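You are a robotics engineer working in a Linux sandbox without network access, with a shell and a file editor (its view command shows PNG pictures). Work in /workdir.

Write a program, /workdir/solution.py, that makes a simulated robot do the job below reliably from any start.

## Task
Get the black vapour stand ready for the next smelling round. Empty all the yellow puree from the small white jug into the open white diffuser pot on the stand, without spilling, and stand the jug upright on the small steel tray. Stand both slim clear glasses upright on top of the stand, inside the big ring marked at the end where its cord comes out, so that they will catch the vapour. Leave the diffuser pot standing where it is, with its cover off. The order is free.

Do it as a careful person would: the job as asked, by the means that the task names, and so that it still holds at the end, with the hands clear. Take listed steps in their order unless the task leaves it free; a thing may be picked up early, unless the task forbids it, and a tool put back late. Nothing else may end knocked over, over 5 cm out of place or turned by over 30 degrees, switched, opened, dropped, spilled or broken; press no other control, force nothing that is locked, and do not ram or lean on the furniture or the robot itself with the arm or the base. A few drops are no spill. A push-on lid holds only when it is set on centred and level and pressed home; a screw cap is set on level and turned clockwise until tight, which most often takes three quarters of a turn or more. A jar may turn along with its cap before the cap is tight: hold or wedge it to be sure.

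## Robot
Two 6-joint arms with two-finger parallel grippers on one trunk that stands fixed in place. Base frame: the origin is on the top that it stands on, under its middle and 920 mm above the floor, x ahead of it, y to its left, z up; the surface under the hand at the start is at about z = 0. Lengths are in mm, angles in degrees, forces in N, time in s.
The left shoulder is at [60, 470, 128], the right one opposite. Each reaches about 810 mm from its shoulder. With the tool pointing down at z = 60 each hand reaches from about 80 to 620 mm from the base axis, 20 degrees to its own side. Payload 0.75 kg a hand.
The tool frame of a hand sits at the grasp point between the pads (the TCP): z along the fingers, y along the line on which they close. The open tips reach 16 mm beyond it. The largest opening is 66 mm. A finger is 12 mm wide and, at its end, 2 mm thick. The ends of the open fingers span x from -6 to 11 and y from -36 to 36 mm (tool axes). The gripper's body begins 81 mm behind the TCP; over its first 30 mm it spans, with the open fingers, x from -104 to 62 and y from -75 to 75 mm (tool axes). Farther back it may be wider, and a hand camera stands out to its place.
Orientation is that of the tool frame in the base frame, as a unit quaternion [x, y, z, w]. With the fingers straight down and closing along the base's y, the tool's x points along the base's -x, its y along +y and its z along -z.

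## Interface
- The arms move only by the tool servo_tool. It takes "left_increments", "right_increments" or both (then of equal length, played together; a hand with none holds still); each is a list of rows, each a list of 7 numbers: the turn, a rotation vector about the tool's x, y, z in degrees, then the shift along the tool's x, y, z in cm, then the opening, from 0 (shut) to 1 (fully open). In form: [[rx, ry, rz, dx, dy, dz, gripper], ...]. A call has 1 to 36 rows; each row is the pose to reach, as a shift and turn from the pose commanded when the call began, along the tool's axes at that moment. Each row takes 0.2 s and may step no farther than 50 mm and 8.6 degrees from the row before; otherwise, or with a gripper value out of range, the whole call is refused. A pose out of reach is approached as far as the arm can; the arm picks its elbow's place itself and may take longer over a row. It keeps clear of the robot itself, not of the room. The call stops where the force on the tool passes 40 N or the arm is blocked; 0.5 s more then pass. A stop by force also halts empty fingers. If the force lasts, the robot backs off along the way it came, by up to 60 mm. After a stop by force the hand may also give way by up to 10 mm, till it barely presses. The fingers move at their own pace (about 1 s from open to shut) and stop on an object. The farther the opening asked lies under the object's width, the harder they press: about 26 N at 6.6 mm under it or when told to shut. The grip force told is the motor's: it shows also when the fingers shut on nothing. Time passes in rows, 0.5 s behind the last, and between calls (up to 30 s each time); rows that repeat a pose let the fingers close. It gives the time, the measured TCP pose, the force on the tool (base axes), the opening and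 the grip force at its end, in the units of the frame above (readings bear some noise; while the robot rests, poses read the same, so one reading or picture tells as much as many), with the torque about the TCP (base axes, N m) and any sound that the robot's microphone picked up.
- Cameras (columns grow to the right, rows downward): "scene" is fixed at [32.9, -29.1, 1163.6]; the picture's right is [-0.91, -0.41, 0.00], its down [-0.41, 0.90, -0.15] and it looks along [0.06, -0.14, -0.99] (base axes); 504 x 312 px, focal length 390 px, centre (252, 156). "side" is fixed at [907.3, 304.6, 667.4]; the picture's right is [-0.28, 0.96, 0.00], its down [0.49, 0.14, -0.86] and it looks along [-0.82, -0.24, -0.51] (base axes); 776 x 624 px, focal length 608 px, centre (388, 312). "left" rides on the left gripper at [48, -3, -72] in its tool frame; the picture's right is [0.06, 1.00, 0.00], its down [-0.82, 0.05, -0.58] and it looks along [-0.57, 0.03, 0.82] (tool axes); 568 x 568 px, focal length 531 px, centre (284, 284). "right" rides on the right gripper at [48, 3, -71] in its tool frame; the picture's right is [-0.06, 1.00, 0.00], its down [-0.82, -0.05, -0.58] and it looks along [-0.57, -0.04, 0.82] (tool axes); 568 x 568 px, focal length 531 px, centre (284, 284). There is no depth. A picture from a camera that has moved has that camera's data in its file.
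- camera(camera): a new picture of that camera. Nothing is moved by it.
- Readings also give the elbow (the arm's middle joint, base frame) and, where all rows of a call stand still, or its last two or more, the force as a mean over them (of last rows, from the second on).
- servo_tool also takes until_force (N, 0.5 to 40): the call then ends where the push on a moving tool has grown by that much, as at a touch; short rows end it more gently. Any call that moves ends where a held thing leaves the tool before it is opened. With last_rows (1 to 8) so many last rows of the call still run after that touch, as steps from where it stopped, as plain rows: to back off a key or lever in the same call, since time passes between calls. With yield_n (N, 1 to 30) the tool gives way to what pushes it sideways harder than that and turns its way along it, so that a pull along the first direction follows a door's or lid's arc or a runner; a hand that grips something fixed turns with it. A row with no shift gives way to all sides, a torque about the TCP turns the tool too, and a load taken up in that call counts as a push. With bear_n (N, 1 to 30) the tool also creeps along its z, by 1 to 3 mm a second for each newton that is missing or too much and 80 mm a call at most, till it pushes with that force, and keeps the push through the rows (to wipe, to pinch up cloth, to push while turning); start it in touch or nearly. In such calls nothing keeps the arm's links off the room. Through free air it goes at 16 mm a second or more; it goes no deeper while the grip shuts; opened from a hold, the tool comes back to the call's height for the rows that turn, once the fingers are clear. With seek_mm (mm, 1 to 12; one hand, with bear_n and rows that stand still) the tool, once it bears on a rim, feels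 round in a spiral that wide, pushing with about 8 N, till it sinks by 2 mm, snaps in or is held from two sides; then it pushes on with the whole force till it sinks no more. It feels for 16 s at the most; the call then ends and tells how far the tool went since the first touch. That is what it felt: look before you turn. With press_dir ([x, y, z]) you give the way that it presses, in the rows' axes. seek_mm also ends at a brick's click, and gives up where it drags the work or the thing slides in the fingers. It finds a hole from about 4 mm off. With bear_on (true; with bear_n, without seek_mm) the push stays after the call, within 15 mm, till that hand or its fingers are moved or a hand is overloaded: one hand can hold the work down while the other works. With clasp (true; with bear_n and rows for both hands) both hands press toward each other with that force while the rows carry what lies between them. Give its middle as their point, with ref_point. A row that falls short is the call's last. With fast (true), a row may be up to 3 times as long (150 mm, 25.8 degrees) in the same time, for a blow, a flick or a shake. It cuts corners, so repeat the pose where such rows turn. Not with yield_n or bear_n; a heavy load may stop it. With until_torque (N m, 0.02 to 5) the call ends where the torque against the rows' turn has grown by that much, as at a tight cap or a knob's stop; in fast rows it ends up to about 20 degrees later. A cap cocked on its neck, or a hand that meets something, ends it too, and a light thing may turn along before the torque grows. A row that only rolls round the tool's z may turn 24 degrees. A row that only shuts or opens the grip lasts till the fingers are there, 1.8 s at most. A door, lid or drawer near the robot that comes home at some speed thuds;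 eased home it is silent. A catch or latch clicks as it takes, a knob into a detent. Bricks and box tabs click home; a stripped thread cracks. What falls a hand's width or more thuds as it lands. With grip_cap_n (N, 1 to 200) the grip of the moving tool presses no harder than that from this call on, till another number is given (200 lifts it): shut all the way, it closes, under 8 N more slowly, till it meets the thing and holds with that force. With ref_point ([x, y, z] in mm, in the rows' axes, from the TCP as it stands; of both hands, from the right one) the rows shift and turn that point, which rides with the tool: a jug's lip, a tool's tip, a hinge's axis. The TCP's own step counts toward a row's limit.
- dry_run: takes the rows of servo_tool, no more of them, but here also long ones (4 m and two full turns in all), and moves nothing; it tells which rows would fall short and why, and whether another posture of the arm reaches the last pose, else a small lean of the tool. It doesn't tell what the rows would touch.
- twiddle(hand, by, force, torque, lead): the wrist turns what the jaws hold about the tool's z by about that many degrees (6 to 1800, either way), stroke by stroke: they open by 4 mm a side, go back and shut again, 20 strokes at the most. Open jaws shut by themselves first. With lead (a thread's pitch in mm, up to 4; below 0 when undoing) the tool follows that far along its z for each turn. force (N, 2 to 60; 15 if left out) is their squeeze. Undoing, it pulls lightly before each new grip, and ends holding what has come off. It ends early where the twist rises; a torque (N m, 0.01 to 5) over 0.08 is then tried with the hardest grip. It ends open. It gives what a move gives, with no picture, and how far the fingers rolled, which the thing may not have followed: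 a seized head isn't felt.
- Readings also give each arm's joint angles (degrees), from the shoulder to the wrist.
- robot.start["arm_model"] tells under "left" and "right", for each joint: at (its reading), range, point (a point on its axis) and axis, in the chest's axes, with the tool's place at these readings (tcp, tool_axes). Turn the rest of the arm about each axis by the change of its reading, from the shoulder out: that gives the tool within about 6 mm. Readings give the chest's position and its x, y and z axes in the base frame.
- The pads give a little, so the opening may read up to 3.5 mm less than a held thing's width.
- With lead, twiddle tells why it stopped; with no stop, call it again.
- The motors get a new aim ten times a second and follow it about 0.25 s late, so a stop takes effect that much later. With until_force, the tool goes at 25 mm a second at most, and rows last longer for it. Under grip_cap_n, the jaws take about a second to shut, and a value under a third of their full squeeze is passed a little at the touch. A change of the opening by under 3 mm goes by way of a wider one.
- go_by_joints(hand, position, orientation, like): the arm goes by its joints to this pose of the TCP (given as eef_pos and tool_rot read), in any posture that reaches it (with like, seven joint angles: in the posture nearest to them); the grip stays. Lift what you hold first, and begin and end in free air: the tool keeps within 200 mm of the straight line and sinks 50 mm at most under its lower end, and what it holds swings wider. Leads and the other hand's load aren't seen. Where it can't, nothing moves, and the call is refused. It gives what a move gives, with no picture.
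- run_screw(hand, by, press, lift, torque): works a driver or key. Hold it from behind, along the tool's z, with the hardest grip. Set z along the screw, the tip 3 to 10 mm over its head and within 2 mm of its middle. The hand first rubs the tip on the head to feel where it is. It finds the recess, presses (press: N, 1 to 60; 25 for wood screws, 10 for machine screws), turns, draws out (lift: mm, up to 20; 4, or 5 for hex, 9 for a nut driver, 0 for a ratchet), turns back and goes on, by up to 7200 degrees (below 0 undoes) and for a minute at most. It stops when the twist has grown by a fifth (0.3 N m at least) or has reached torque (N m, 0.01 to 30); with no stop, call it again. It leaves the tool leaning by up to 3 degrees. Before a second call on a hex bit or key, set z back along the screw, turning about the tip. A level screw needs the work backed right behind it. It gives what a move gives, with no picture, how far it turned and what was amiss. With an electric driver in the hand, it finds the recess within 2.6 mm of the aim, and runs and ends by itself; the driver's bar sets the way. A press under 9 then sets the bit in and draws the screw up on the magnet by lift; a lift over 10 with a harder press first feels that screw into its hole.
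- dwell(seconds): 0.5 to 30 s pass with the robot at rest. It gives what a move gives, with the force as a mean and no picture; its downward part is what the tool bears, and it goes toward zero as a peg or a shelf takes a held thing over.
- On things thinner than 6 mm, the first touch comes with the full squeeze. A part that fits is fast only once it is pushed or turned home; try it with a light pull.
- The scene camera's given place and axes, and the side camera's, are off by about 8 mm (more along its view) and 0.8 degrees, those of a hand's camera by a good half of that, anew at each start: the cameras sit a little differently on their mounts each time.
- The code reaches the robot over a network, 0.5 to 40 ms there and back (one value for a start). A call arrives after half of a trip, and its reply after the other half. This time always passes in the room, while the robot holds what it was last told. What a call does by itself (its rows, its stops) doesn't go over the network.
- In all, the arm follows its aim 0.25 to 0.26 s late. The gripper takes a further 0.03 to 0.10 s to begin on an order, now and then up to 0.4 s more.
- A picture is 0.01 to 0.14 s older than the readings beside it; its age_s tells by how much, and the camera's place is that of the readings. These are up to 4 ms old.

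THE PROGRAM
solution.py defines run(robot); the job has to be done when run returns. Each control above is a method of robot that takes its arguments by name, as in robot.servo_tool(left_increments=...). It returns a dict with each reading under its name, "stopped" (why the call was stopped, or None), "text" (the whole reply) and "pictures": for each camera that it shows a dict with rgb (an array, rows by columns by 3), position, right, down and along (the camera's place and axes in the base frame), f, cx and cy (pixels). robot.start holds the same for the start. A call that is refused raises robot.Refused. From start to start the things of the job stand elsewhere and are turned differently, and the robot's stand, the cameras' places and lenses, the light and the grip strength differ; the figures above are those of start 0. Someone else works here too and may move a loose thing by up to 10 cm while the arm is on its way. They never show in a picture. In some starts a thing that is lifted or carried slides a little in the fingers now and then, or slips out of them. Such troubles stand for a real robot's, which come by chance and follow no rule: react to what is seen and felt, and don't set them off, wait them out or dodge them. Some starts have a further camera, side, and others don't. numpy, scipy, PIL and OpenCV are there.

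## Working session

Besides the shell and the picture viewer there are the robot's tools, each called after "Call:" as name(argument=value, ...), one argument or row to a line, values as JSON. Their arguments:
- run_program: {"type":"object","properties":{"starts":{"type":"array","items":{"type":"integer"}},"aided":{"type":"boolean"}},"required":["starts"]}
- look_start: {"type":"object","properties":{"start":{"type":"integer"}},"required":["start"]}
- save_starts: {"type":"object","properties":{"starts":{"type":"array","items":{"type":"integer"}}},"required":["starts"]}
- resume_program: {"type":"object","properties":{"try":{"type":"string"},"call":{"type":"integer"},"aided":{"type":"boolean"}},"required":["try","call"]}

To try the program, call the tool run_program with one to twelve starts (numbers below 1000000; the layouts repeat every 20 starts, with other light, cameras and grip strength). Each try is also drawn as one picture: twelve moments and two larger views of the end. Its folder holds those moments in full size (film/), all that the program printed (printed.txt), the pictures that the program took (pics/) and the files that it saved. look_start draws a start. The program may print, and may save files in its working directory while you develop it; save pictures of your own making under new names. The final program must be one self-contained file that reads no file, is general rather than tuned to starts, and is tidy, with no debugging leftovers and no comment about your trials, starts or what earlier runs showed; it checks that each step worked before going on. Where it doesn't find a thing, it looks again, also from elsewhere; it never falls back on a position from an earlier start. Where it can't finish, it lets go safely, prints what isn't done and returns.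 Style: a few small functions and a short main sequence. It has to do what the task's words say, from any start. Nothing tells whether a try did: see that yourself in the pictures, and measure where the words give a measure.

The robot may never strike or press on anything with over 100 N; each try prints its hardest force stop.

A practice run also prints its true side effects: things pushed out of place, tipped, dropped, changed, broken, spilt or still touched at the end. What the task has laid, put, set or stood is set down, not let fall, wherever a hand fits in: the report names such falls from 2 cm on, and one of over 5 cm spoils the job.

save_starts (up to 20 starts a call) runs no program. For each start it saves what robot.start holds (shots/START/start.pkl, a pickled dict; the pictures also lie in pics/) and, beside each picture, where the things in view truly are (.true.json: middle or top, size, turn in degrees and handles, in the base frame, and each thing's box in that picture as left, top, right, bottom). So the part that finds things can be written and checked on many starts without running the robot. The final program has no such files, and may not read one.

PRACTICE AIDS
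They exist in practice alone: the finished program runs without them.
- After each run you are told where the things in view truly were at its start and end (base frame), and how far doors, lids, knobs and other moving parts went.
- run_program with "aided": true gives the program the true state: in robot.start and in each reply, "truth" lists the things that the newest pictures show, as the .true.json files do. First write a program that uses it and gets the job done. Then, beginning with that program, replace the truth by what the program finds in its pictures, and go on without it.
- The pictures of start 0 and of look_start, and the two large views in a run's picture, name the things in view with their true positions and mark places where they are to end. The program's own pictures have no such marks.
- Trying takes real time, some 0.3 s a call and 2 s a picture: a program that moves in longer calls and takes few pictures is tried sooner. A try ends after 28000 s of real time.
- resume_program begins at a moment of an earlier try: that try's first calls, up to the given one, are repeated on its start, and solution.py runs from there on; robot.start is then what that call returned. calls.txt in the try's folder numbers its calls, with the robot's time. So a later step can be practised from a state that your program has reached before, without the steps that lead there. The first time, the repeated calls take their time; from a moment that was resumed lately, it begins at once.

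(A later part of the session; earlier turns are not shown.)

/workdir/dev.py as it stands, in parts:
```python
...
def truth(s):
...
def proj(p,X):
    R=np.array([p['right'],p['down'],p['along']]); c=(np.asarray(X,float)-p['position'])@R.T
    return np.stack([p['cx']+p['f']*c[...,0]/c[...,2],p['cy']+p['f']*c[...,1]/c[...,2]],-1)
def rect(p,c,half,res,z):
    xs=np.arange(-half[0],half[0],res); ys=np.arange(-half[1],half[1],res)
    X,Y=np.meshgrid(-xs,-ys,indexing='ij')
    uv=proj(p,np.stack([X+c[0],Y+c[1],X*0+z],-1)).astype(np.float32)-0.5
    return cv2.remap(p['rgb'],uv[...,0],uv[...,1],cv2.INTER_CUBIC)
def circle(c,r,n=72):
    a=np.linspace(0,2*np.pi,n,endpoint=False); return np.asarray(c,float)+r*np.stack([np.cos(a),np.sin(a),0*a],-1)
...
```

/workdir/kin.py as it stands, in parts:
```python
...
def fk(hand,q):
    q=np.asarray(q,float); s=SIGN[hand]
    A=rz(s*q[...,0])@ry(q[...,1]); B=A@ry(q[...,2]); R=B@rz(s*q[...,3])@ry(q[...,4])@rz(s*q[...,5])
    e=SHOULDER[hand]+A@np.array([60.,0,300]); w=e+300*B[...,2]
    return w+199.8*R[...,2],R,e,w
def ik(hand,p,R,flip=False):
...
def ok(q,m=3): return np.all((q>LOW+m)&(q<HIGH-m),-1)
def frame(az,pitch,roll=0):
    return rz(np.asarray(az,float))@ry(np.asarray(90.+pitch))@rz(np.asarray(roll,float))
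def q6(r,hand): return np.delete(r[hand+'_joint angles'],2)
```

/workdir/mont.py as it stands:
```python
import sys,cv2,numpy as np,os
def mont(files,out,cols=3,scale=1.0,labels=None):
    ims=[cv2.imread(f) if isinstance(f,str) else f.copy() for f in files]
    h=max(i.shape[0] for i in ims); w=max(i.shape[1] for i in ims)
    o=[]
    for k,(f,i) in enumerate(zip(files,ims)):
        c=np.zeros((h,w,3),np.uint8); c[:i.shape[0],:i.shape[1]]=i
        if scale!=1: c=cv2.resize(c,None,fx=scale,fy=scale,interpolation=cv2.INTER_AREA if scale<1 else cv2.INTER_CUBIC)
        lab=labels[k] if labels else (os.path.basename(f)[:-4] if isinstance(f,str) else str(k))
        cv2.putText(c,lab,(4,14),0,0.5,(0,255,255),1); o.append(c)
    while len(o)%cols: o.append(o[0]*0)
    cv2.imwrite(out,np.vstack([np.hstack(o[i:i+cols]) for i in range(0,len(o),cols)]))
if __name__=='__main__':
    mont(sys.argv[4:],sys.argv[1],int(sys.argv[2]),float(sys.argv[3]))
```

View /workdir/v/m.png

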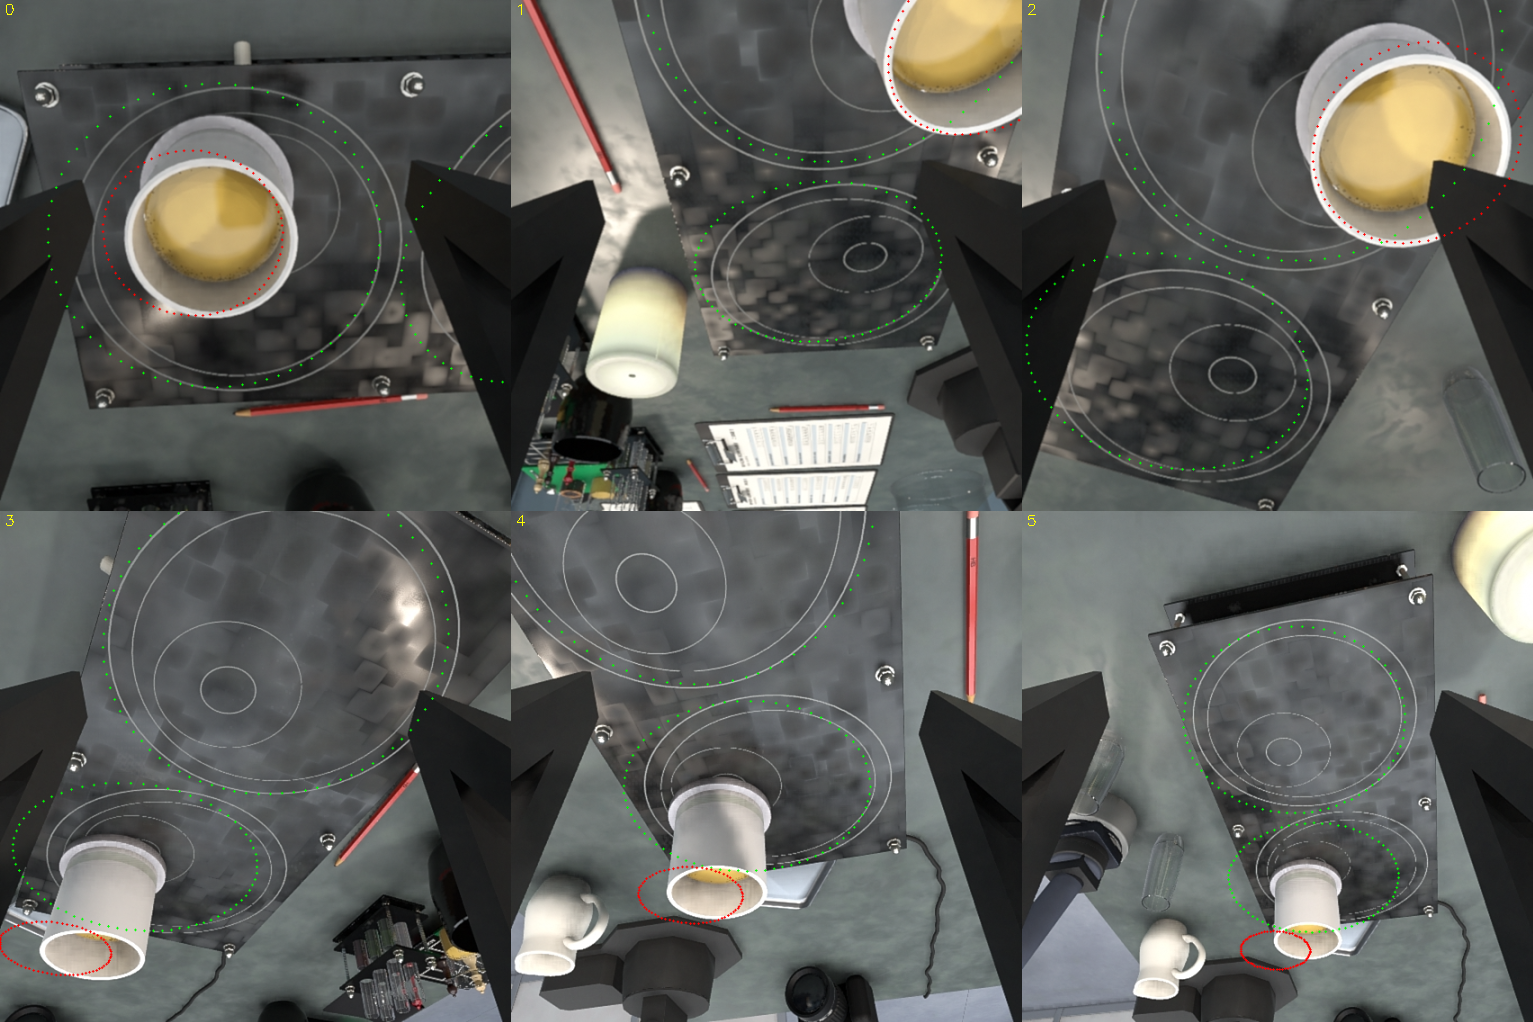

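```bash
cd /workdir; cat > cal.py <<'E'
from dev import *
from kin import *
from scipy.optimize import least_squares, minimize
from scipy.ndimage import map_coordinates
def moved(p,x):
    R=Rot.from_rotvec(np.radians(x[:3])).as_matrix(); q=dict(p)
    for k in('right','down','along'): q[k]=R@p[k]
    q['position']=p['position']+x[3:6]; return q
def ridge(g,s):
    g=cv2.GaussianBlur(g,(0,0),s)
    xx=cv2.Sobel(g,-1,2,0)/4;yy=cv2.Sobel(g,-1,0,2)/4;xy=cv2.Sobel(g,-1,1,1)/4
    return xx*s*s,xy*s*s,yy*s*s
def samp(im,uv): return map_coordinates(im,[uv[...,1]-.5,uv[...,0]-.5],order=1,cval=0)
def rings(ring,g=(99,87,44,17,-25,22,214)):
    out=[]
    for k,(y,sg) in enumerate(((0,1),(g[6],-1))):
        c=ring+[0,y,0]
        out+=[circle(c,g[0],120),circle(c,g[1],100),circle(c+[g[4],g[5]*sg,0],g[2],50),circle(c+[g[4],g[5]*sg,0],g[3],24)]
    return np.vstack(out),np.vstack([np.roll(o,-1,0)-np.roll(o,1,0) for o in out])
def normals(p,X,T):
    u=proj(p,X); t=proj(p,X+T*0.01)-u; t/=np.linalg.norm(t,axis=-1,keepdims=True); return u,np.stack([-t[...,1],t[...,0]],-1)
def resp(H,u,n): return -(samp(H[0],u)*n[...,0]**2+2*samp(H[1],u)*n[...,0]*n[...,1]+samp(H[2],u)*n[...,1]**2)
def fit(p,ring,g,verbose=False):
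    gray=np.log(p['rgb'].astype(np.float32).mean(2)+25); X,T=rings(ring,g)
    H=ridge(gray,1.3); lam=-(H[0]+H[2])/2+np.hypot((H[0]-H[2])/2,H[1]); m=(lam>0.03).astype(np.uint8)
    D=np.exp(-cv2.distanceTransform(1-m,cv2.DIST_L2,3)/2.5); D-=cv2.blur(D,(25,25))
    c=[]
    for roll in np.arange(-6,6.1,1.5):
      for dz in(-12,0,12):
        x0=np.r_[p['along']*roll,p['along']*dz]; u=proj(moved(p,x0),X)
        tm=np.zeros((568,568),np.float32); v=u[((u>0)&(u<568)).all(1)].astype(int); tm[v[:,1],v[:,0]]=1
        r=cv2.matchTemplate(cv2.copyMakeBorder(D,70,70,70,70,0),tm,cv2.TM_CCORR); _,s,_,l=cv2.minMaxLoc(r)
        x=x0.copy(); x[:3]+=np.degrees((-(l[0]-70)*p['down']+(l[1]-70)*p['right'])/p['f'])*0.9; c.append((s,x))
    best=None
    for s,x in sorted(c,key=lambda a:-a[0])[:5]:
        for w in(8,6,5,4,3,3,2,2):
            u,n=normals(moved(p,x),X,T); d=np.arange(-w,w+.1,.25)
            r=resp(H,u[:,None]+d[None,:,None]*n[:,None],n[:,None]); k=r.argmax(1); good=(r.max(1)>0.02)&(k>0)&(k<len(d)-1)
            tg=u+d[k][:,None]*n
            f=lambda x:np.r_[((proj(moved(p,x),X[good])-tg[good])*n[good]).sum(1),x[3:]*0.02]
            x=least_squares(f,x,loss='cauchy',f_scale=w/4).x
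        e=f(x)[:-3]; sc=(np.abs(e)<0.7).sum()
        if best is None or sc>best[0]: best=(sc,x,good,tg,n,((u>0)&(u<568)).all(1).sum())
    return best
if __name__=='__main__':
    g=np.array((99,87,44,17,-25,22,214.)); data=[]
    for s in(0,1,10):
        ring=np.array(truth(s)['second vapour ring'][0]['top'])
        for tag,h,P,R,r,c in pickle.load(open(f'runs/005_start{s}/log.pkl','rb')):
            if tag!='stand': continue
            p=c['pictures'][h]; data.append((s,h,ring,p,r,fit(p,ring,g)))
    for it in range(2):
        good=[d for d in data if d[5][0]>0.4*d[5][5]]
        def f(v):
            gg=np.r_[v[:6],214]
            return np.concatenate([((proj(moved(d[3],v[6+6*i:12+6*i]),rings(d[2],gg)[0][d[5][2]])-d[5][3][d[5][2]])*d[5][4][d[5][2]]).sum(1) for i,d in enumerate(good[:14])])
        g[:6]=least_squares(f,np.r_[g[:6],np.concatenate([d[5][1] for d in good[:14]])],loss='cauchy',f_scale=0.5,max_nfev=12).x[:6]; print(g)
        data=[d[:5]+(fit(d[3],d[2],g),) for d in data]
    pickle.dump(data,open('cal.pkl','wb'))
    for s,h,ring,p,r,b in data:
        R=Rot.from_quat(r[h+'_tool_rot']).as_matrix(); x=b[1]; tcp=np.array(r[h+'_eef_pos'])
        dt=x[3:]+Rot.from_rotvec(np.radians(x[:3])).apply(tcp-p['position'])-(tcp-p['position'])
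        print(s,h[0],b[0],b[5],q6(r,h).round().astype(int),'rot',x[:3].round(1),'tool',(R.T@x[:3]).round(1),'tcp',dt.round(0),(R.T@dt).round(0))
E
time python3 cal.py
```

```text
[100.03704167  87.2479902   44.15403541  16.3614587  -24.78544656
  24.43328518 214.        ]
[100.0631664   87.27497872  44.21990128  16.43358824 -24.75820664
  24.65111037 214.        ]
0 r 212 390 [ 64  15  66  11 101  60] rot [-1.7  0.3  0.7] tool [ 1.8  0.6 -0.4] tcp [-2. -8.  3.] [ 3. -7. -3.]
0 r 342 463 [ 50  13  66   8  90 -42] rot [-0.6  1.4 -4.8] tool [-0.3  0.6  5. ] tcp [-2. -6.  1.] [ 6.  2. -3.]
0 r 374 514 [ 62  22  55  -7 104 -58] rot [-0.4  0.2 -5.1] tool [-0.9  0.5  5. ] tcp [-0. -6.  2.] [ 5.  3. -2.]
0 r 387 588 [ 57   3  82   1  95 -32] rot [-0.8  0.5 -5. ] tool [-0.5  0.6  5. ] tcp [-4. -5.  2.] [ 5.  4. -2.]
0 r 441 578 [ 48   5  76   3  96 -57] rot [-0.5  1.  -4.9] tool [-0.7  0.4  5. ] tcp [-3. -7.  2.] [ 6.  5. -3.]
0 r 433 552 [ 50  17  53   2 110 -60] rot [-0.7  0.7 -5. ] tool [-0.8  0.3  5. ] tcp [-2. -7.  3.] [ 6.  5. -3.]
0 r 210 335 [58 17 64 16 94 96] rot [-1.7  1.1 -4.6] tool [ 0.7 -0.5  4.9] tcp [1. 1. 2.] [ 1.  1. -2.]
0 r 445 588 [  45   24   34  -11  118 -100] rot [ 0.1  0.6 -5. ] tool [-1.2 -0.3  4.9] tcp [-1. -9.  3.] [ 5.  7. -3.]
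0 r 454 588 [ 40  -2  85   7  90 -54] rot [-0.3  1.4 -4.9] tool [-0.5  0.4  5. ] tcp [-5. -7.  2.] [ 6.  5. -3.]
0 r 402 588 [ 64  30  33 -21 112 -91] rot [ 0.5  0.3 -5.1] tool [-1.4 -0.   4.9] tcp [ 2. -7.  3.] [ 6.  5. -1.]
0 r 295 542 [ 73 -25  99   0 100  28] rot [-0.9  0.5 -5. ] tool [0.7 0.7 5. ] tcp [-8. -1.  3.] [ 6.  5. -3.]
0 r 399 575 [ 56   5  76  -3 102 -22] rot [-0.6  0.2 -5. ] tool [-0.4  0.8  5. ] tcp [-4. -5.  3.] [ 6.  3. -3.]
0 r 465 584 [ 48  20  48   1 113 -64] rot [-0.6  0.7 -5. ] tool [-0.8  0.2  5. ] tcp [-2. -8.  3.] [ 6.  5. -3.]
0 r 349 588 [ 86 -21 105 -14  85  19] rot [-0.   0.5 -5.1] tool [0.9 1.1 4.9] tcp [-6. -2.  0.] [ 4.  4. -2.]
0 l 437 564 [ 57 -12  98  -2  88  -5] rot [-0.7  0.3 -6. ] tool [ 1.2 -0.7  5.9] tcp [ 5.  6. -0.] [3. 7. 0.]
0 l 355 464 [ 47   9  70   5  94 -54] rot [-1.2 -0.2 -6.1] tool [ 0.4 -1.4  6. ] tcp [7. 2. 1.] [ 3.  6. -1.]
0 l 472 588 [ 28  -7  71   3 116 -72] rot [-1.5 -0.2 -6.5] tool [-0.1 -1.3  6.5] tcp [11.  4.  1.] [ 6. 10. -2.]
0 l 453 588 [ 71 -21  94  -2 105  26] rot [-0.5  0.7 -6.3] tool [1.1 0.  6.3] tcp [3. 8. 0.] [ 4.  8. -0.]
0 l 410 515 [ 65  24  37  20 112 114] rot [-1.9 -0.2 -6.2] tool [-0.5  1.2  6.4] tcp [-1.  3.  3.] [-0.  3. -3.]
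0 l 313 470 [ 56  29  44 -13 111 -93] rot [-0.5  1.6 -6.3] tool [-0.8 -1.   6.4] tcp [ 6.  1. -1.] [5. 3. 1.]
0 l 405 528 [ 59  -2  65   3 115  -8] rot [-1.1  0.3 -6.5] tool [ 0.9 -0.7  6.5] tcp [4. 5. 1.] [ 3.  6. -2.]
0 l 337 538 [  40   32   35    1  114 -105] rot [-1.5  0.4 -6.4] tool [-0.9 -1.1  6.5] tcp [ 9. -0.  0.] [ 7.  5. -1.]
0 l 353 439 [66  8 76  2 98 52] rot [-1.1  1.  -6. ] tool [0.9 0.6 6.1] tcp [ 1.  5. -0.] [0. 5. 0.]
0 l 318 476 [ 39  23  54  10 102 -80] rot [-1.9 -0.3 -6. ] tool [-0.2 -1.4  6.2] tcp [ 8. -0.  1.] [ 4.  7. -2.]
0 l 376 441 [ 82 -15 101 -10  91  65] rot [ 0.5  0.8 -6. ] tool [0.9 0.8 6. ] tcp [ 1.  9. -1.] [2. 9. 1.]
0 l 355 546 [ 43  19  54  -4 106 -97] rot [-1.   0.6 -6.4] tool [-0.8 -1.2  6.3] tcp [9. 0. 0.] [7. 5. 0.]
0 l 446 588 [ 58  -8  91   0 101   3] rot [-1.2  1.  -6.1] tool [ 1.1 -0.5  6.2] tcp [ 4.  6. -0.] [3. 7. 0.]
0 l 443 588 [ 47  -6  82  -5 108 -57] rot [-1.2  1.  -6.3] tool [ 0.1 -1.3  6.3] tcp [8. 4. 0.] [6. 7. 0.]
1 r 334 588 [ 47  -5  95  15  74 -52] rot [ 1.7  2.2 -0.8] tool [-1.5 -1.9  1.6] tcp [-10.   2.  -1.] [-3. 10.  1.]
1 r 298 565 [72 17 59 -4 97 20] rot [ 0.6  3.  -0.5] tool [-2.7  1.4  0.8] tcp [-4.  4. -4.] [-0.  6.  4.]
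1 r 452 588 [ 53  27  43   4 109 -50] rot [ 1.3  2.6 -0. ] tool [-2.2 -1.9  0.1] tcp [-8. -3. -3.] [1. 8. 3.]
1 r 437 588 [ 49  18  55   5 107 -39] rot [ 1.6  2.6 -0.2] tool [-2.6 -1.6  0.2] tcp [-9. -2. -3.] [2. 9. 3.]
1 r 350 503 [ 69  24  45   1 104   1] rot [ 0.7  2.9 -0.1] tool [-2.9  0.4  0.4] tcp [-5.  3. -3.] [-0.  5.  3.]
1 r 378 588 [ 45  -1  91  16  75 -56] rot [ 1.7  2.2 -0.8] tool [-1.5 -2.   1.6] tcp [-9.  2. -1.] [-2.  9.  2.]
1 r 402 525 [ 61  29  39   5 108 -16] rot [1.1 2.7 0.1] tool [-2.9 -0.5  0.2] tcp [-6.  1. -2.] [1. 6. 2.]
1 r 447 588 [ 56  10  57   3 110 -35] rot [1.2 2.6 0.1] tool [-2.6 -1.3  0.1] tcp [-10.  -1.  -2.] [ 1. 10.  2.]
1 r 273 588 [ 35 -13 104  21  77 -49] rot [ 2.2  1.8 -0.8] tool [-1.7 -2.   1.4] tcp [-11.   4.   0.] [-3. 11.  2.]
1 r 428 588 [ 32  12  73  21  93 -65] rot [ 2.3  1.8 -0.5] tool [-1.2 -2.7  0.7] tcp [-10.  -1.   1.] [-1. 10.  1.]
1 r 397 545 [ 56  15  61   5  95 -43] rot [ 1.2  2.6 -0.3] tool [-2.3 -1.6  0.8] tcp [-8. -1. -2.] [-0.  9.  2.]
1 r 397 588 [ 54   7  71   1 102 -27] rot [ 1.4  2.8 -0.4] tool [-3.  -0.9  0.5] tcp [-10.  -0.  -3.] [ 2. 10.  3.]
1 r 328 588 [ 69  -1  65  -1 115   5] rot [0.7 2.9 0.2] tool [-2.9  0.6 -0.1] tcp [-10.   2.  -3.] [ 3. 10.  3.]
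1 r 297 507 [ 60   3  84   4  70 -39] rot [ 1.   2.5 -0.8] tool [-1.9 -1.   1.8] tcp [-7.  2. -3.] [-2.  7.  3.]
1 l 320 430 [ 44 -18 105  10  81 -34] rot [ 1.7  0.2 -0.3] tool [-0.1  1.7  0.3] tcp [7. 8. 1.] [ 6.  9. -3.]
1 l 418 570 [ 89 -52 129 -17  82  35] rot [ 0.6 -0.5  0.6] tool [-0.9  0.2 -0.2] tcp [12. 12.  3.] [ 1. 17. -3.]
1 l 386 479 [ 55 -10  84   8 115  35] rot [ 2.2 -0.4  0. ] tool [-2.1  0.4 -0.5] tcp [ 7. 11.  4.] [-1. 13. -5.]
1 l 369 435 [ 51 -18  92  -2 114  12] rot [ 1.9 -0.5  0.3] tool [-1.8  0.8 -0.5] tcp [ 8. 11.  4.] [ 1. 14. -4.]
1 l 461 588 [-16 -30 114  16  96 -93] rot [ 1.3  1.7 -0.4] tool [ 1.5  1.6 -0. ] tcp [9. 8. 1.] [ 5. 11. -2.]
1 l 324 421 [  46  -13   98  -16   90 -102] rot [ 1.  -0.5  0.3] tool [ 0.6  1.  -0.1] tcp [10.  6.  4.] [12.  1. -0.]
1 l 289 384 [ 55   4  82  10  88 109] rot [ 1.9  0.1 -0.3] tool [-1.3 -1.4  0.1] tcp [2. 6. 2.] [-5.  2. -3.]
1 l 374 484 [ 35   0  80   8  97 -79] rot [ 1.7  0.3 -0.1] tool [ 0.9  1.5 -0.1] tcp [8. 5. 1.] [ 8.  5. -3.]
1 l 342 480 [ 37  17  52  -2 112 -83] rot [1.5 0.  0.5] tool [ 0.8  1.3 -0.4] tcp [7. 3. 3.] [ 6.  5. -2.]
1 l 309 470 [ 68 -13  97  -5  92  14] rot [ 1.3 -0.7  0.2] tool [-1.4  0.6 -0. ] tcp [ 8. 10.  3.] [ 3. 13. -3.]
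1 l 304 417 [ 59   6  63  -3 114 -31] rot [ 1.5 -0.7  0.5] tool [-0.7  1.5 -0.5] tcp [7. 8. 4.] [ 8.  7. -4.]
1 l 293 414 [ 41  31  34   3 116 -89] rot [ 1.6 -0.   0.4] tool [ 1.   1.2 -0.5] tcp [6. 1. 2.] [ 5.  4. -2.]
1 l 353 463 [70  1 82  0 99 74] rot [ 1.6 -0.7  0.1] tool [-1.6 -0.8 -0.1] tcp [ 4. 10.  3.] [-5.  9. -3.]
1 l 337 426 [ 67  -3  84   7 107  68] rot [ 2.  -0.7 -0.1] tool [-2.  -0.7 -0.3] tcp [ 5. 11.  4.] [-4. 11. -4.]
10 r 310 588 [ 46  -8  91  17  85 -26] rot [ 5.7  3.7 -4.2] tool [-3.8 -5.1  4.8] tcp [-15.   3.   8.] [-1. 17. -5.]
10 r 305 588 [ 27  -1  91  25  79 -93] rot [ 6.7  2.2 -5. ] tool [ 3.4 -6.   5.3] tcp [-7. -3.  9.] [ -4.   6. -10.]
10 r 359 584 [ 68  27  46   1 111   9] rot [ 3.7  4.6 -2.7] tool [-6.  -0.8  2.3] tcp [-14.   2.  -1.] [ 6. 13.  1.]
10 r 434 588 [ 58  16  54  -3 113 -33] rot [ 4.6  4.  -2.3] tool [-4.2 -4.6  2. ] tcp [-15.  -1.  -1.] [ 1. 15.  1.]
10 r 209 588 [67  1 83 -1 92 -1] rot [ 3.5  5.  -0.4] tool [-5.9 -1.3  0.9] tcp [-11.  -2.   0.] [ 6. 10. -1.]
10 r 406 588 [ 45   9  72   9  94 -58] rot [ 5.8  3.5 -3.7] tool [-1.4 -6.5  4. ] tcp [-13.  -1.   4.] [-3. 13. -3.]
10 r 320 529 [ 53   6  80   7  77 -44] rot [ 5.5  4.3 -4.1] tool [-2.2 -5.3  5.7] tcp [-12.  -0.   3.] [-2. 11. -4.]
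10 r 445 588 [ 61  27  45 -10 110 -60] rot [ 4.6  4.4 -2.4] tool [-2.2 -5.9  2.4] tcp [-11.  -4.  -4.] [-2. 12.  3.]
10 r 359 588 [ 68  10  60   0 113   6] rot [ 3.7  4.5 -2.3] tool [-5.8 -1.1  2.1] tcp [-19.   3.   0.] [ 7. 18.  0.]
10 r 182 588 [68 -1 83  0 90 -3] rot [ 3.3  5.1 -0.4] tool [-5.8 -1.5  1.2] tcp [-12.  -2.   1.] [ 6. 11. -2.]
10 r 349 518 [ 67  32  40  -2 117   0] rot [ 3.9  4.4 -2.6] tool [-6.  -1.7  1.7] tcp [-13.  -0.  -2.] [ 5. 12.  3.]
10 r 346 588 [ 68  11  63  -1 106  -4] rot [ 3.8  4.7 -2.7] tool [-5.7 -2.1  2.7] tcp [-18.   2.  -0.] [ 4. 18.  0.]
10 r 331 523 [ 54   8  68  13  94 -29] rot [ 5.1  4.2 -3.3] tool [-3.8 -5.1  3.8] tcp [-14.   2.   6.] [-2. 15. -4.]
10 r 345 550 [ 33  13  73  23  83 -76] rot [ 6.5  2.8 -4.4] tool [ 1.5 -6.6  4.9] tcp [-6. -5. 10.] [ -2.   6. -11.]
10 l 407 530 [ 44 -17  90   2 105 -18] rot [ 0.5 -1.  -3.2] tool [-1.   0.   3.2] tcp [ 7.  4. -0.] [0. 8. 0.]
10 l 461 543 [ 54 -18  92 -14 112 -42] rot [ 0.6 -0.6 -3.2] tool [-1.3  0.3  3. ] tcp [8. 5. 0.] [5. 8. 2.]
10 l 354 392 [ 52 -12  98   2 105  26] rot [-0.2 -1.  -3.4] tool [-0.9 -1.2  3.2] tcp [ 6.  5. -2.] [-4.  7.  2.]
10 l 423 547 [ 27  -6  93   6  94 -70] rot [ 1.  -0.9 -3.6] tool [-0.4  1.3  3.5] tcp [ 7.  3. -2.] [4. 7. 1.]
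10 l 370 478 [ 55 -10  76   0 112 -14] rot [ 0.2 -1.  -3.1] tool [-0.9 -0.2  3.1] tcp [6. 4. 0.] [2. 7. 0.]
10 l 339 534 [  43   20   52   -8  107 -109] rot [ 1.2 -0.9 -3.2] tool [0.1 1.5 3.2] tcp [ 6. -0. -0.] [5. 3. 1.]
10 l 358 516 [ 71  -2  79   6 106  73] rot [-0.8 -1.3 -3.2] tool [ 0.4 -1.4  3.2] tcp [ 2.  3. -2.] [-2.  3.  1.]
10 l 364 481 [ 24  -1  81  14  98 -75] rot [ 1.1 -1.1 -3.3] tool [-0.   1.3  3.4] tcp [ 7.  2. -2.] [3. 7. 1.]
10 l 288 473 [ 63  -2  82   1 105  28] rot [-0.3 -1.  -3.3] tool [-0.6 -1.1  3.3] tcp [ 4.  3. -2.] [-1.  4.  2.]
10 l 342 497 [ 72 -26 112  -8  87  41] rot [-0.2 -1.3 -3.6] tool [ 0.1 -1.3  3.6] tcp [ 6.  3. -0.] [-3.  6.  1.]
10 l 274 439 [ 69  13  63   1 112  40] rot [-0.5 -0.9 -3.2] tool [-0.3 -1.3  3.1] tcp [ 1.  2. -1.] [-0.  2.  2.]
10 l 281 323 [ 49   0  85   8 109  55] rot [-0.4 -1.2 -3.2] tool [-0.4 -1.6  3.1] tcp [ 5.  3. -3.] [-5.  2.  2.]
10 l 301 410 [ 51   3  73   0 106 -34] rot [ 0.4 -1.  -3.3] tool [-1.   0.3  3.2] tcp [ 4.  2. -1.] [1. 4. 1.]
10 l 383 572 [  43    3   68  -15  100 -109] rot [ 1.5 -0.9 -3.1] tool [-0.1  1.3  3.3] tcp [8. 1. 1.] [7. 3. 1.]
real	7m50.646s
user	7m13.987s
sys	0m34.411s
```

```bash
cd /workdir; cat > cal2.py <<'E'
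from dev import *
from kin import *
from cal import moved
from scipy.optimize import least_squares
np.set_printoptions(linewidth=200,suppress=True,precision=2)
data=pickle.load(open('cal.pkl','rb'))
def rv(x): return Rot.from_rotvec(np.radians(x)).as_matrix()
for s in(0,1,10):
  for h in('right','left'):
    D=[d for d in data if d[0]==s and d[1]==h and d[5][0]>0.5*d[5][5] and d[5][0]>215]
    Q=np.array([q6(d[4],h) for d in D]); P0,R0,_,_=fk(h,Q)
    C=np.array([np.column_stack([d[3][k] for k in('right','down','along')]) for d in D]); cp=np.array([d[3]['position'] for d in D])
    Ct=rv(np.array([d[5][1][:3] for d in D]))@C; cpt=cp+np.array([d[5][1][3:] for d in D])
    Rm=Rot.from_quat([d[4][h+'_tool_rot'] for d in D]).as_matrix(); Pm=np.array([d[4][h+'_eef_pos'] for d in D])
    off=np.einsum('nji,nj->ni',Rm,cp-Pm).mean(0); Cm=Rot.from_matrix(Rm.transpose(0,2,1)@C).mean().as_matrix()
    def res(v,mode):
        P,R,_,_=fk(h,Q+v[:6]); P=P+(Pm-P0); R=Rm@R0.transpose(0,2,1)@R
        P=P+v[12:15]*(mode>0)
        c=P+R@(off+v[6:9]); CC=R@rv(v[9:12])@Cm
        er=np.degrees(Rot.from_matrix(CC@Ct.transpose(0,2,1)).as_rotvec())
        far=Ct[:,:,2]*350
        return er,c-cpt+np.cross(np.radians(er),far)*0, c-cpt+np.cross(np.radians(er),far)
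    for mode in(0,1):
        f=lambda v:np.r_[res(v,mode)[0].ravel()/0.2,res(v,mode)[2].ravel()/1.0,v[:6]/4,v[6:9]/4,v[9:12]/0.45,v[12:15]/5]
        v=least_squares(f,np.zeros(15),loss='soft_l1').x; er,ep,ef=res(v,mode)
        print(s,h,mode,len(D),'dq',v[:6],'cam',v[6:9],v[9:12],'base',v[12:15],'| rot',er.std(0),'pos',ep.std(0),ef.std(0))
E
python3 cal2.py
```

```text
0 right 0 12 dq [-0.56  0.44 -0.27  0.18  0.91  4.47] cam [ 3.26  5.12 -4.23] [ 0.2  -0.13  0.01] base [0. 0. 0.] | rot [0.13 0.15 0.05] pos [1.56 0.98 0.77] [1.25 0.63 0.59]
0 right 1 12 dq [-1.51  0.33 -0.13  0.14  0.88  3.51] cam [ 4.12  1.67 -1.46] [ 0.17 -0.15  0.02] base [-8.54  5.12  2.68] | rot [0.04 0.07 0.05] pos [0.52 0.51 0.6 ] [0.41 0.48 0.52]
0 left 0 14 dq [-0.81 -0.21 -0.19  1.29  0.05 -6.74] cam [3.64 5.98 2.09] [-0.15 -0.08  0.01] base [0. 0. 0.] | rot [0.17 0.22 0.08] pos [1.75 1.36 0.68] [1.59 0.96 0.83]
0 left 1 14 dq [ 0.82 -0.01  0.15  1.33 -0.55 -5.1 ] cam [2.93 1.75 0.75] [-0.16 -0.05  0.02] base [10.51  8.61  1.66] | rot [0.04 0.06 0.05] pos [0.42 0.69 0.51] [0.37 0.63 0.58]
1 right 0 13 dq [-1.54 -0.39 -0.07  2.94  0.78 -0.37] cam [-2.4   7.84  7.18] [-0.24  0.12 -0.05] base [0. 0. 0.] | rot [0.06 0.1  0.05] pos [0.65 0.73 0.66] [0.55 0.68 0.54]
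1 right 1 13 dq [-2.05 -0.2  -0.19  2.86  0.8  -0.88] cam [-1.75  4.79  6.17] [-0.34  0.03 -0.05] base [-6.72  2.55  0.01] | rot [0.06 0.05 0.05] pos [0.43 0.65 0.46] [0.25 0.66 0.38]
1 left 0 14 dq [-0.2   0.23 -0.53 -1.41  1.38 -0.35] cam [ 1.05  6.25 -1.31] [-0.12  0.01 -0.03] base [0. 0. 0.] | rot [0.32 0.35 0.05] pos [2.78 2.35 0.66] [2.49 1.35 1.06]
1 left 1 14 dq [ 1.76  0.06 -0.37 -1.24  1.42  1.66] cam [ 1.76  1.11 -1.87] [-0.15  0.05 -0.03] base [13.99  7.28 -0.55] | rot [0.14 0.07 0.06] pos [0.5  0.7  0.49] [0.4  0.98 0.78]
10 right 0 12 dq [-2.75 -0.91  0.58  6.73 -1.07  1.77] cam [ 4.62 12.92  5.36] [ 0.55 -0.18 -0.01] base [0. 0. 0.] | rot [0.2  0.14 0.12] pos [1.3  2.43 1.96] [1.21 1.75 1.42]
10 right 1 12 dq [-3.43  0.51 -0.81  6.46 -1.03  1.1 ] cam [3.24 3.5  2.44] [ 0.29 -0.3  -0.01] base [-18.46  -1.62   0.75] | rot [0.1  0.07 0.08] pos [0.7  0.55 0.59] [0.67 0.35 0.42]
10 left 0 14 dq [ 0.54  0.14 -0.4  -1.54 -0.33 -3.1 ] cam [2.25 3.84 2.48] [ 0.44 -0.01  0.  ] base [0. 0. 0.] | rot [0.19 0.13 0.06] pos [1.2  1.22 0.56] [1.35 0.81 0.46]
10 left 1 14 dq [ 1.73  0.23 -0.14 -1.45 -0.66 -1.89] cam [1.49 0.76 2.29] [0.47 0.03 0.01] base [7.15 6.63 1.83] | rot [0.06 0.04 0.05] pos [0.35 0.56 0.44] [0.36 0.59 0.42]
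```

```bash
cd /workdir; cat > cal3.py <<'E'
from dev import *
from kin import *
from scipy.optimize import least_squares
np.set_printoptions(linewidth=200,suppress=True,precision=2)
data=pickle.load(open('cal.pkl','rb'))
def rv(x): return Rot.from_rotvec(np.radians(x)).as_matrix()
def corrected(p,r,h,v):
    q=q6(r,h); P0,R0,_,_=fk(h,q); P,R,_,_=fk(h,q+v[:6])
    Rm=Rot.from_quat(r[h+'_tool_rot']).as_matrix(); Pm=np.array(r[h+'_eef_pos'])
    D=R@R0.T; P=P+Pm-P0; R=D@Rm; C=R@rv(v[9:12])@Rm.T@np.column_stack([p[k] for k in('right','down','along')])
    return dict(p,position=P+R@(Rm.T@(p['position']-Pm)+v[6:9]),right=C[:,0],down=C[:,1],along=C[:,2])
if __name__=='__main__':
  sets=[(s,h,[d for d in data if d[0]==s and d[1]==h and d[5][0]>0.5*d[5][5] and d[5][0]>215]) for s in(0,1,10) for h in('right','left')]
  from cal import moved
  def one(v,g,s,h,D):
    o=[]
    for d in D:
        a=corrected(d[3],d[4],h,v); b=moved(d[3],d[5][1]); Z=rv([0,0,g[0]])
        Ca,Cb=[np.column_stack([p[k] for k in('right','down','along')]) for p in(a,b)]; Cb=Z@Cb
        pb=Z@(b['position']-d[2])+d[2]+[g[1],g[2],0]
        o.append(np.r_[np.degrees(Rot.from_matrix(Ca@Cb.T).as_rotvec())/0.1,(a['position']+Ca[:,2]*350-pb-Cb[:,2]*350)/0.6])
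    return np.array(o)
  f=lambda x:np.concatenate([np.r_[one(x[3+12*i:15+12*i],x[:3],*S).ravel(),x[3+12*i:15+12*i]/[2,2,2,4,4,4,4,4,4,.4,.4,.4]] for i,S in enumerate(sets)])
  x=least_squares(f,np.zeros(75),loss='soft_l1',max_nfev=12).x; print(x[:3]); V={}
  for i,S in enumerate(sets): v=V[S[0],S[1]]=x[3+12*i:15+12*i]; print(S[:2],v,one(v,x[:3],*S).std(0))
  pickle.dump(V,open('V.pkl','wb'))
  st=[]
  for s,h,D in sets:
    for d in D: 
        im=rect(corrected(d[3],d[4],h,V[s,h]),d[2]+[0,107,0],(130,240),1/3,75).astype(np.float32); im[im.sum(2)==0]=np.nan; st.append(im.mean(2))
  m=np.nanmedian(np.array(st),0); m=np.clip((m-40)*2.5,0,255).astype(np.uint8); m=cv2.cvtColor(m,8)
  for k in range(-200,201,100): m[:,720+3*k,1]=200
  for k in range(-100,101,100): m[390+3*k,:,1]=200
  cv2.imwrite('v/m.png',m)
E
time python3 cal3.py
```

```text
[1.8  1.91 0.25]
(0, 'right') [-0.5  -0.19 -0.11  0.16  1.17  1.45  0.95 -0.16 -0.62  0.1  -0.    1.28] [0.63 1.29 0.36 2.33 0.81 0.94]
(0, 'left') [-0.76 -0.62  0.67  1.29 -0.44 -3.14  2.36  1.06  0.21 -0.18 -0.03  1.75] [0.54 0.64 0.2  1.75 1.15 1.73]
(1, 'right') [-0.95  0.21  0.15  2.67  0.3  -1.15  0.21 -0.27  0.79 -0.49 -0.21 -0.59] [0.69 1.03 0.51 1.08 2.19 0.6 ]
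(1, 'left') [-0.14  0.13 -0.57 -1.22  1.56  0.64  1.1   0.75 -0.69 -0.18  0.07 -0.97] [1.24 0.38 0.26 0.82 1.65 1.33]
(10, 'right') [-2.28 -1.76  2.84  7.02 -2.2   0.73  2.33  1.29  0.92  0.69 -0.5  -0.21] [2.15 1.16 3.83 2.21 3.16 3.04]
(10, 'left') [ 0.29 -0.36  0.51 -1.38 -0.73 -0.74  1.14 -0.54  0.41  0.46  0.09  0.77] [0.33 0.66 0.41 0.97 1.39 1.21]
real	1m26.154s
user	1m22.854s
sys	0m6.078s
```

View /workdir/v/m.png

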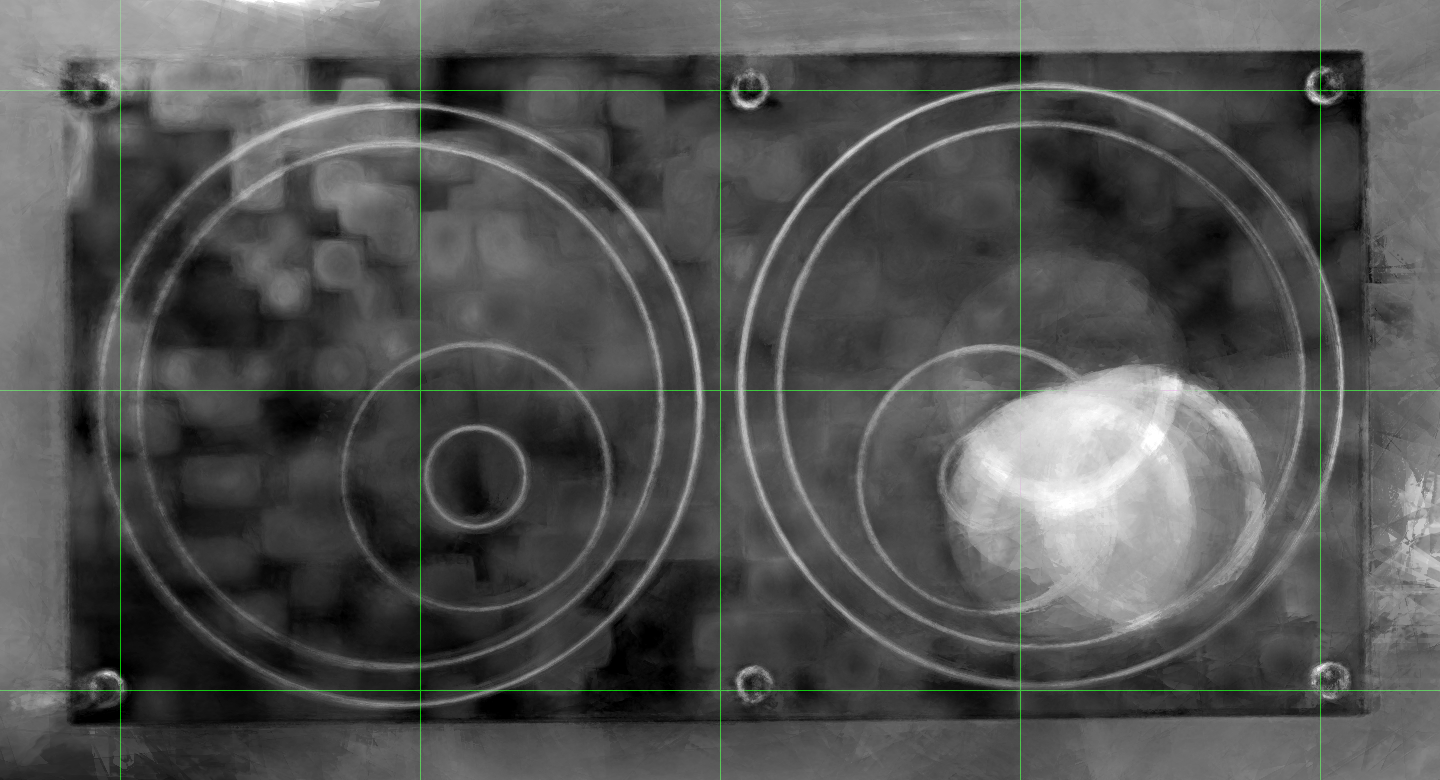

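```bash
cd /workdir; export OMP_NUM_THREADS=1 OPENBLAS_NUM_THREADS=1; cat > cal4.py <<'E'
from cal3 import *
from cal import moved
V={}
for s in(0,1,10):
  for h in('right','left'):
    D=[d for d in data if d[0]==s and d[1]==h and d[5][0]>0.5*d[5][5] and d[5][0]>215]
    Q=np.array([q6(d[4],h) for d in D]); P0,R0,_,_=fk(h,Q); Z=rv([0,0,1.35]); ring=D[0][2]
    C=np.array([np.column_stack([d[3][k] for k in('right','down','along')]) for d in D]); cp=np.array([d[3]['position'] for d in D])
    Ct=Z@rv(np.array([d[5][1][:3] for d in D]))@C; cpt=(cp+np.array([d[5][1][3:] for d in D])-ring)@Z.T+ring
    Rm=Rot.from_quat([d[4][h+'_tool_rot'] for d in D]).as_matrix(); Pm=np.array([d[4][h+'_eef_pos'] for d in D])
    off=np.einsum('nji,nj->ni',Rm,cp-Pm); Cm=Rm.transpose(0,2,1)@C
    def res(v):
        P,R,_,_=fk(h,Q+v[:6]); P=P+(Pm-P0); R=R@R0.transpose(0,2,1)@Rm
        c=P+np.einsum('nij,nj->ni',R,off+v[6:9]); CC=R@rv(v[9:12])@Cm
        er=np.degrees(Rot.from_matrix(CC@Ct.transpose(0,2,1)).as_rotvec())
        return er,c-cpt+np.cross(np.radians(er),Ct[:,:,2]*350)
    f=lambda v:np.r_[res(v)[0].ravel()/0.1,res(v)[1].ravel()/.6,v[:6]/4,v[6:9]/4,v[9:12]/0.45]
    v=V[s,h]=least_squares(f,np.zeros(12),loss='soft_l1').x; er,ef=res(v)
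    print(s,h,len(D),'dq',v[:6],'cam',v[6:9],v[9:12],'| rot',er.std(0),'pos',ef.std(0),ef.mean(0))
pickle.dump(V,open('V.pkl','wb'))
E
python3 cal4.py; cat > geo.py <<'E'
from cal3 import *
V=pickle.load(open('V.pkl','rb'))
pics=[]
for P,R,r,c in pickle.load(open('runs/004_start0/log.pkl','rb')):
    h=list(c['pictures'])[0]; pics.append(corrected(c['pictures'][h],r,h,V[0,h]))
def plane(p,o,a,b,ra,rb,res=0.2,grid=10):
    A,B=np.meshgrid(np.arange(*ra,res),np.arange(rb[1],rb[0],-res))
    uv=proj(p,np.asarray(o)+A[...,None]*a+B[...,None]*b).astype(np.float32)-.5
    im=cv2.remap(bgr(p),uv[...,0],uv[...,1],cv2.INTER_CUBIC); g=im.copy()
    for k in range(-200,200,grid):
        if ra[0]<=k<ra[1]: g[:,int(round((k-ra[0])/res))]=(0,255,0) if k%50 else (0,0,255)
        if rb[0]<k<=rb[1]: g[int(round((rb[1]-k)/res))]=(0,255,0) if k%50 else (0,0,255)
    return cv2.addWeighted(im,.6,g,.4,0)
if __name__=='__main__':
    a=np.radians(13); hx=np.array([np.cos(a),np.sin(a),0]); hy=np.array([-np.sin(a),np.cos(a),0]); Z=np.array([0,0,1.]); o=np.array([18,-255,0.])
    ims=[plane(pics[k],o+Z*99,hx,hy,(-60,70),(-50,50),.22) for k in(1,2,3)]+[plane(pics[k],o,hx,Z,(-70,70),(-5,110),.24) for k in(2,10,11)]
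    mont(ims,'v/m.png',3)
E
python3 geo.py
```

```text
0 right 12 dq [-0.26  0.2  -0.14  0.11  0.95  3.39] cam [ 3.8   1.21 -3.22] [ 0.12 -0.14  0.03] | rot [0.03 0.05 0.02] pos [0.4  0.62 0.43] [-0.05 -0.02 -0.02]
0 left 14 dq [-0.55 -0.49  0.39  1.25 -0.26 -5.15] cam [3.77 0.98 0.97] [-0.15 -0.09  0.01] | rot [0.03 0.04 0.03] pos [0.58 0.73 0.96] [ 0.12 -0.27  0.01]
1 right 13 dq [-1.1  -0.08 -0.12  2.75  0.71 -1.32] cam [-0.4   2.78  4.66] [-0.46 -0.08 -0.04] | rot [0.05 0.05 0.01] pos [0.36 0.75 0.29] [-0.03  0.06  0.01]
1 left 14 dq [ 0.07  0.13 -0.41 -1.26  1.43  1.32] cam [ 1.67  2.71 -1.46] [-0.15  0.03 -0.03] | rot [0.14 0.08 0.03] pos [0.51 0.95 0.71] [-0.12 -0.39  0.08]
10 right 12 dq [-2.15 -0.6   0.47  6.53 -1.01  0.99] cam [6.63 6.81 2.75] [ 0.41 -0.41 -0.01] | rot [0.1  0.03 0.07] pos [1.12 0.91 2.  ] [0.19 0.48 0.32]
10 left 14 dq [ 0.45 -0.3   0.33 -1.39 -0.58 -1.79] cam [ 1.75 -0.55  1.14] [0.44 0.03 0.02] | rot [0.04 0.04 0.02] pos [0.51 0.87 0.72] [ 0.13 -0.25 -0.03]
```

View /workdir/v/m.png

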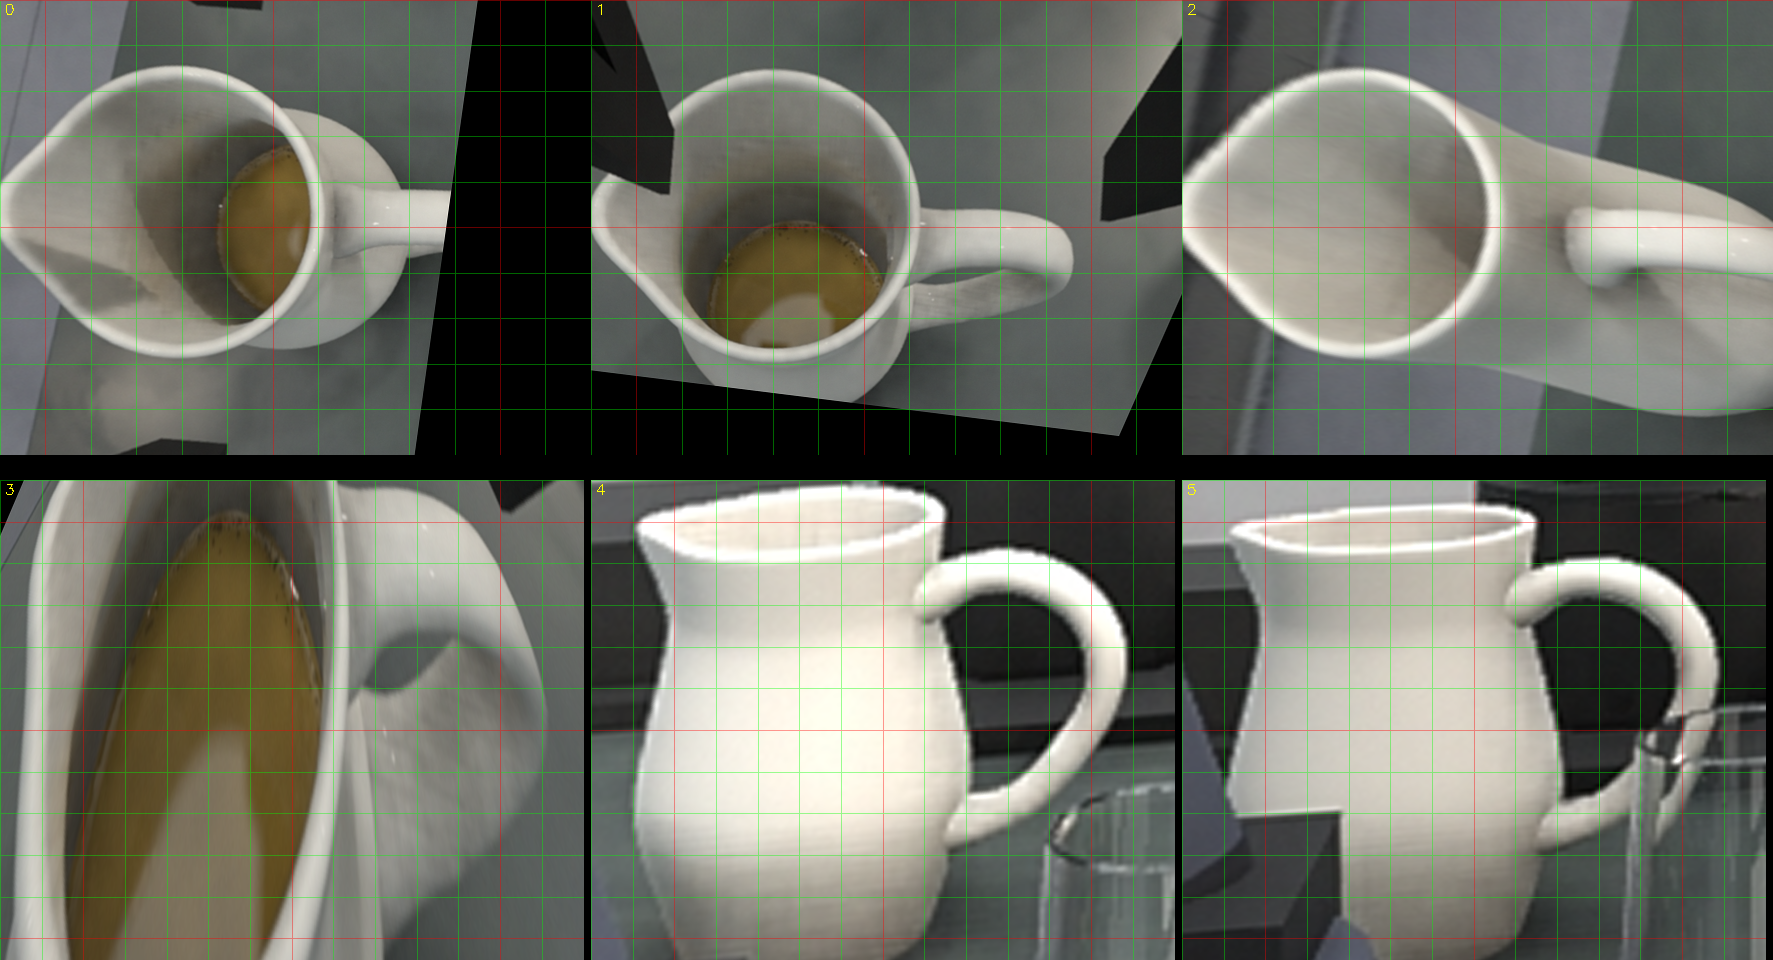

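```bash
cd /workdir; cat > solution.py <<'E'
import numpy as np, pickle, sys
sys.path.insert(0,'/workdir')
from kin import *
def run(robot):
    log=[]
    def go(hand,p,R):
        for flip in (False,True):
            q=ik(hand,np.array(p,float),R,flip)
            if ok(q) and abs(q[3])<120: break
        else: print('no ik',p,q)
        try: robot.go_by_joints(hand=hand,position=list(map(float,p)),orientation=Rot.from_matrix(R).as_quat().tolist(),like=np.insert(q,2,0).tolist())
        except robot.Refused as e: print('refused',p,e)
    def shot(tag,cam):
        r=robot.dwell(seconds=0.5); log.append((tag,cam,r,robot.camera(camera=cam)))
    go('left',[300,170,300],frame(-90,35))
    go('right',[300,-120,300],frame(0,90)); shot('y','left')
    go('right',[300,-120,300],frame(90,90)); shot('x','left')
    go('right',[300,-120,300],frame(-80,90)); shot('-x','left')
    robot.servo_tool(right_increments=[[0,0,0,0,0,0,0.0]]*3); shot('-x shut','left'); shot('shut','right')
    for g in (0.15,0.3,0.5,0.75,1.0):
        robot.servo_tool(right_increments=[[0,0,0,0,0,0,g]]*3); shot('g%s'%g,'right')
    go('right',[300,-400,300],frame(0,90))
    go('left',[280,200,300],frame(-90,60))
    go('left',[260,130,130],frame(-90,35)); shot('pot','left')
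    go('left',[280,200,300],frame(-90,60))
    go('left',[66,260,200],frame(-90,45))
    go('left',[66,215,75],frame(-90,45)); shot('glass','left')
    go('left',[66,260,300],frame(-90,45))
    go('left',[-60,330,330],frame(-100,35)); shot('pole','left')
    go('left',[-60,330,500],frame(-100,20)); shot('pole','left')
    go('right',[200,-300,250],frame(110,70))
    go('right',[160,-300,100],frame(160,45)); shot('jug','right')
    go('right',[160,-300,250],frame(160,70))
    go('right',[230,-330,200],frame(50,100)); shot('tray','right')
    pickle.dump(log,open('log.pkl','wb'))
E
```

```text
(no output)
```

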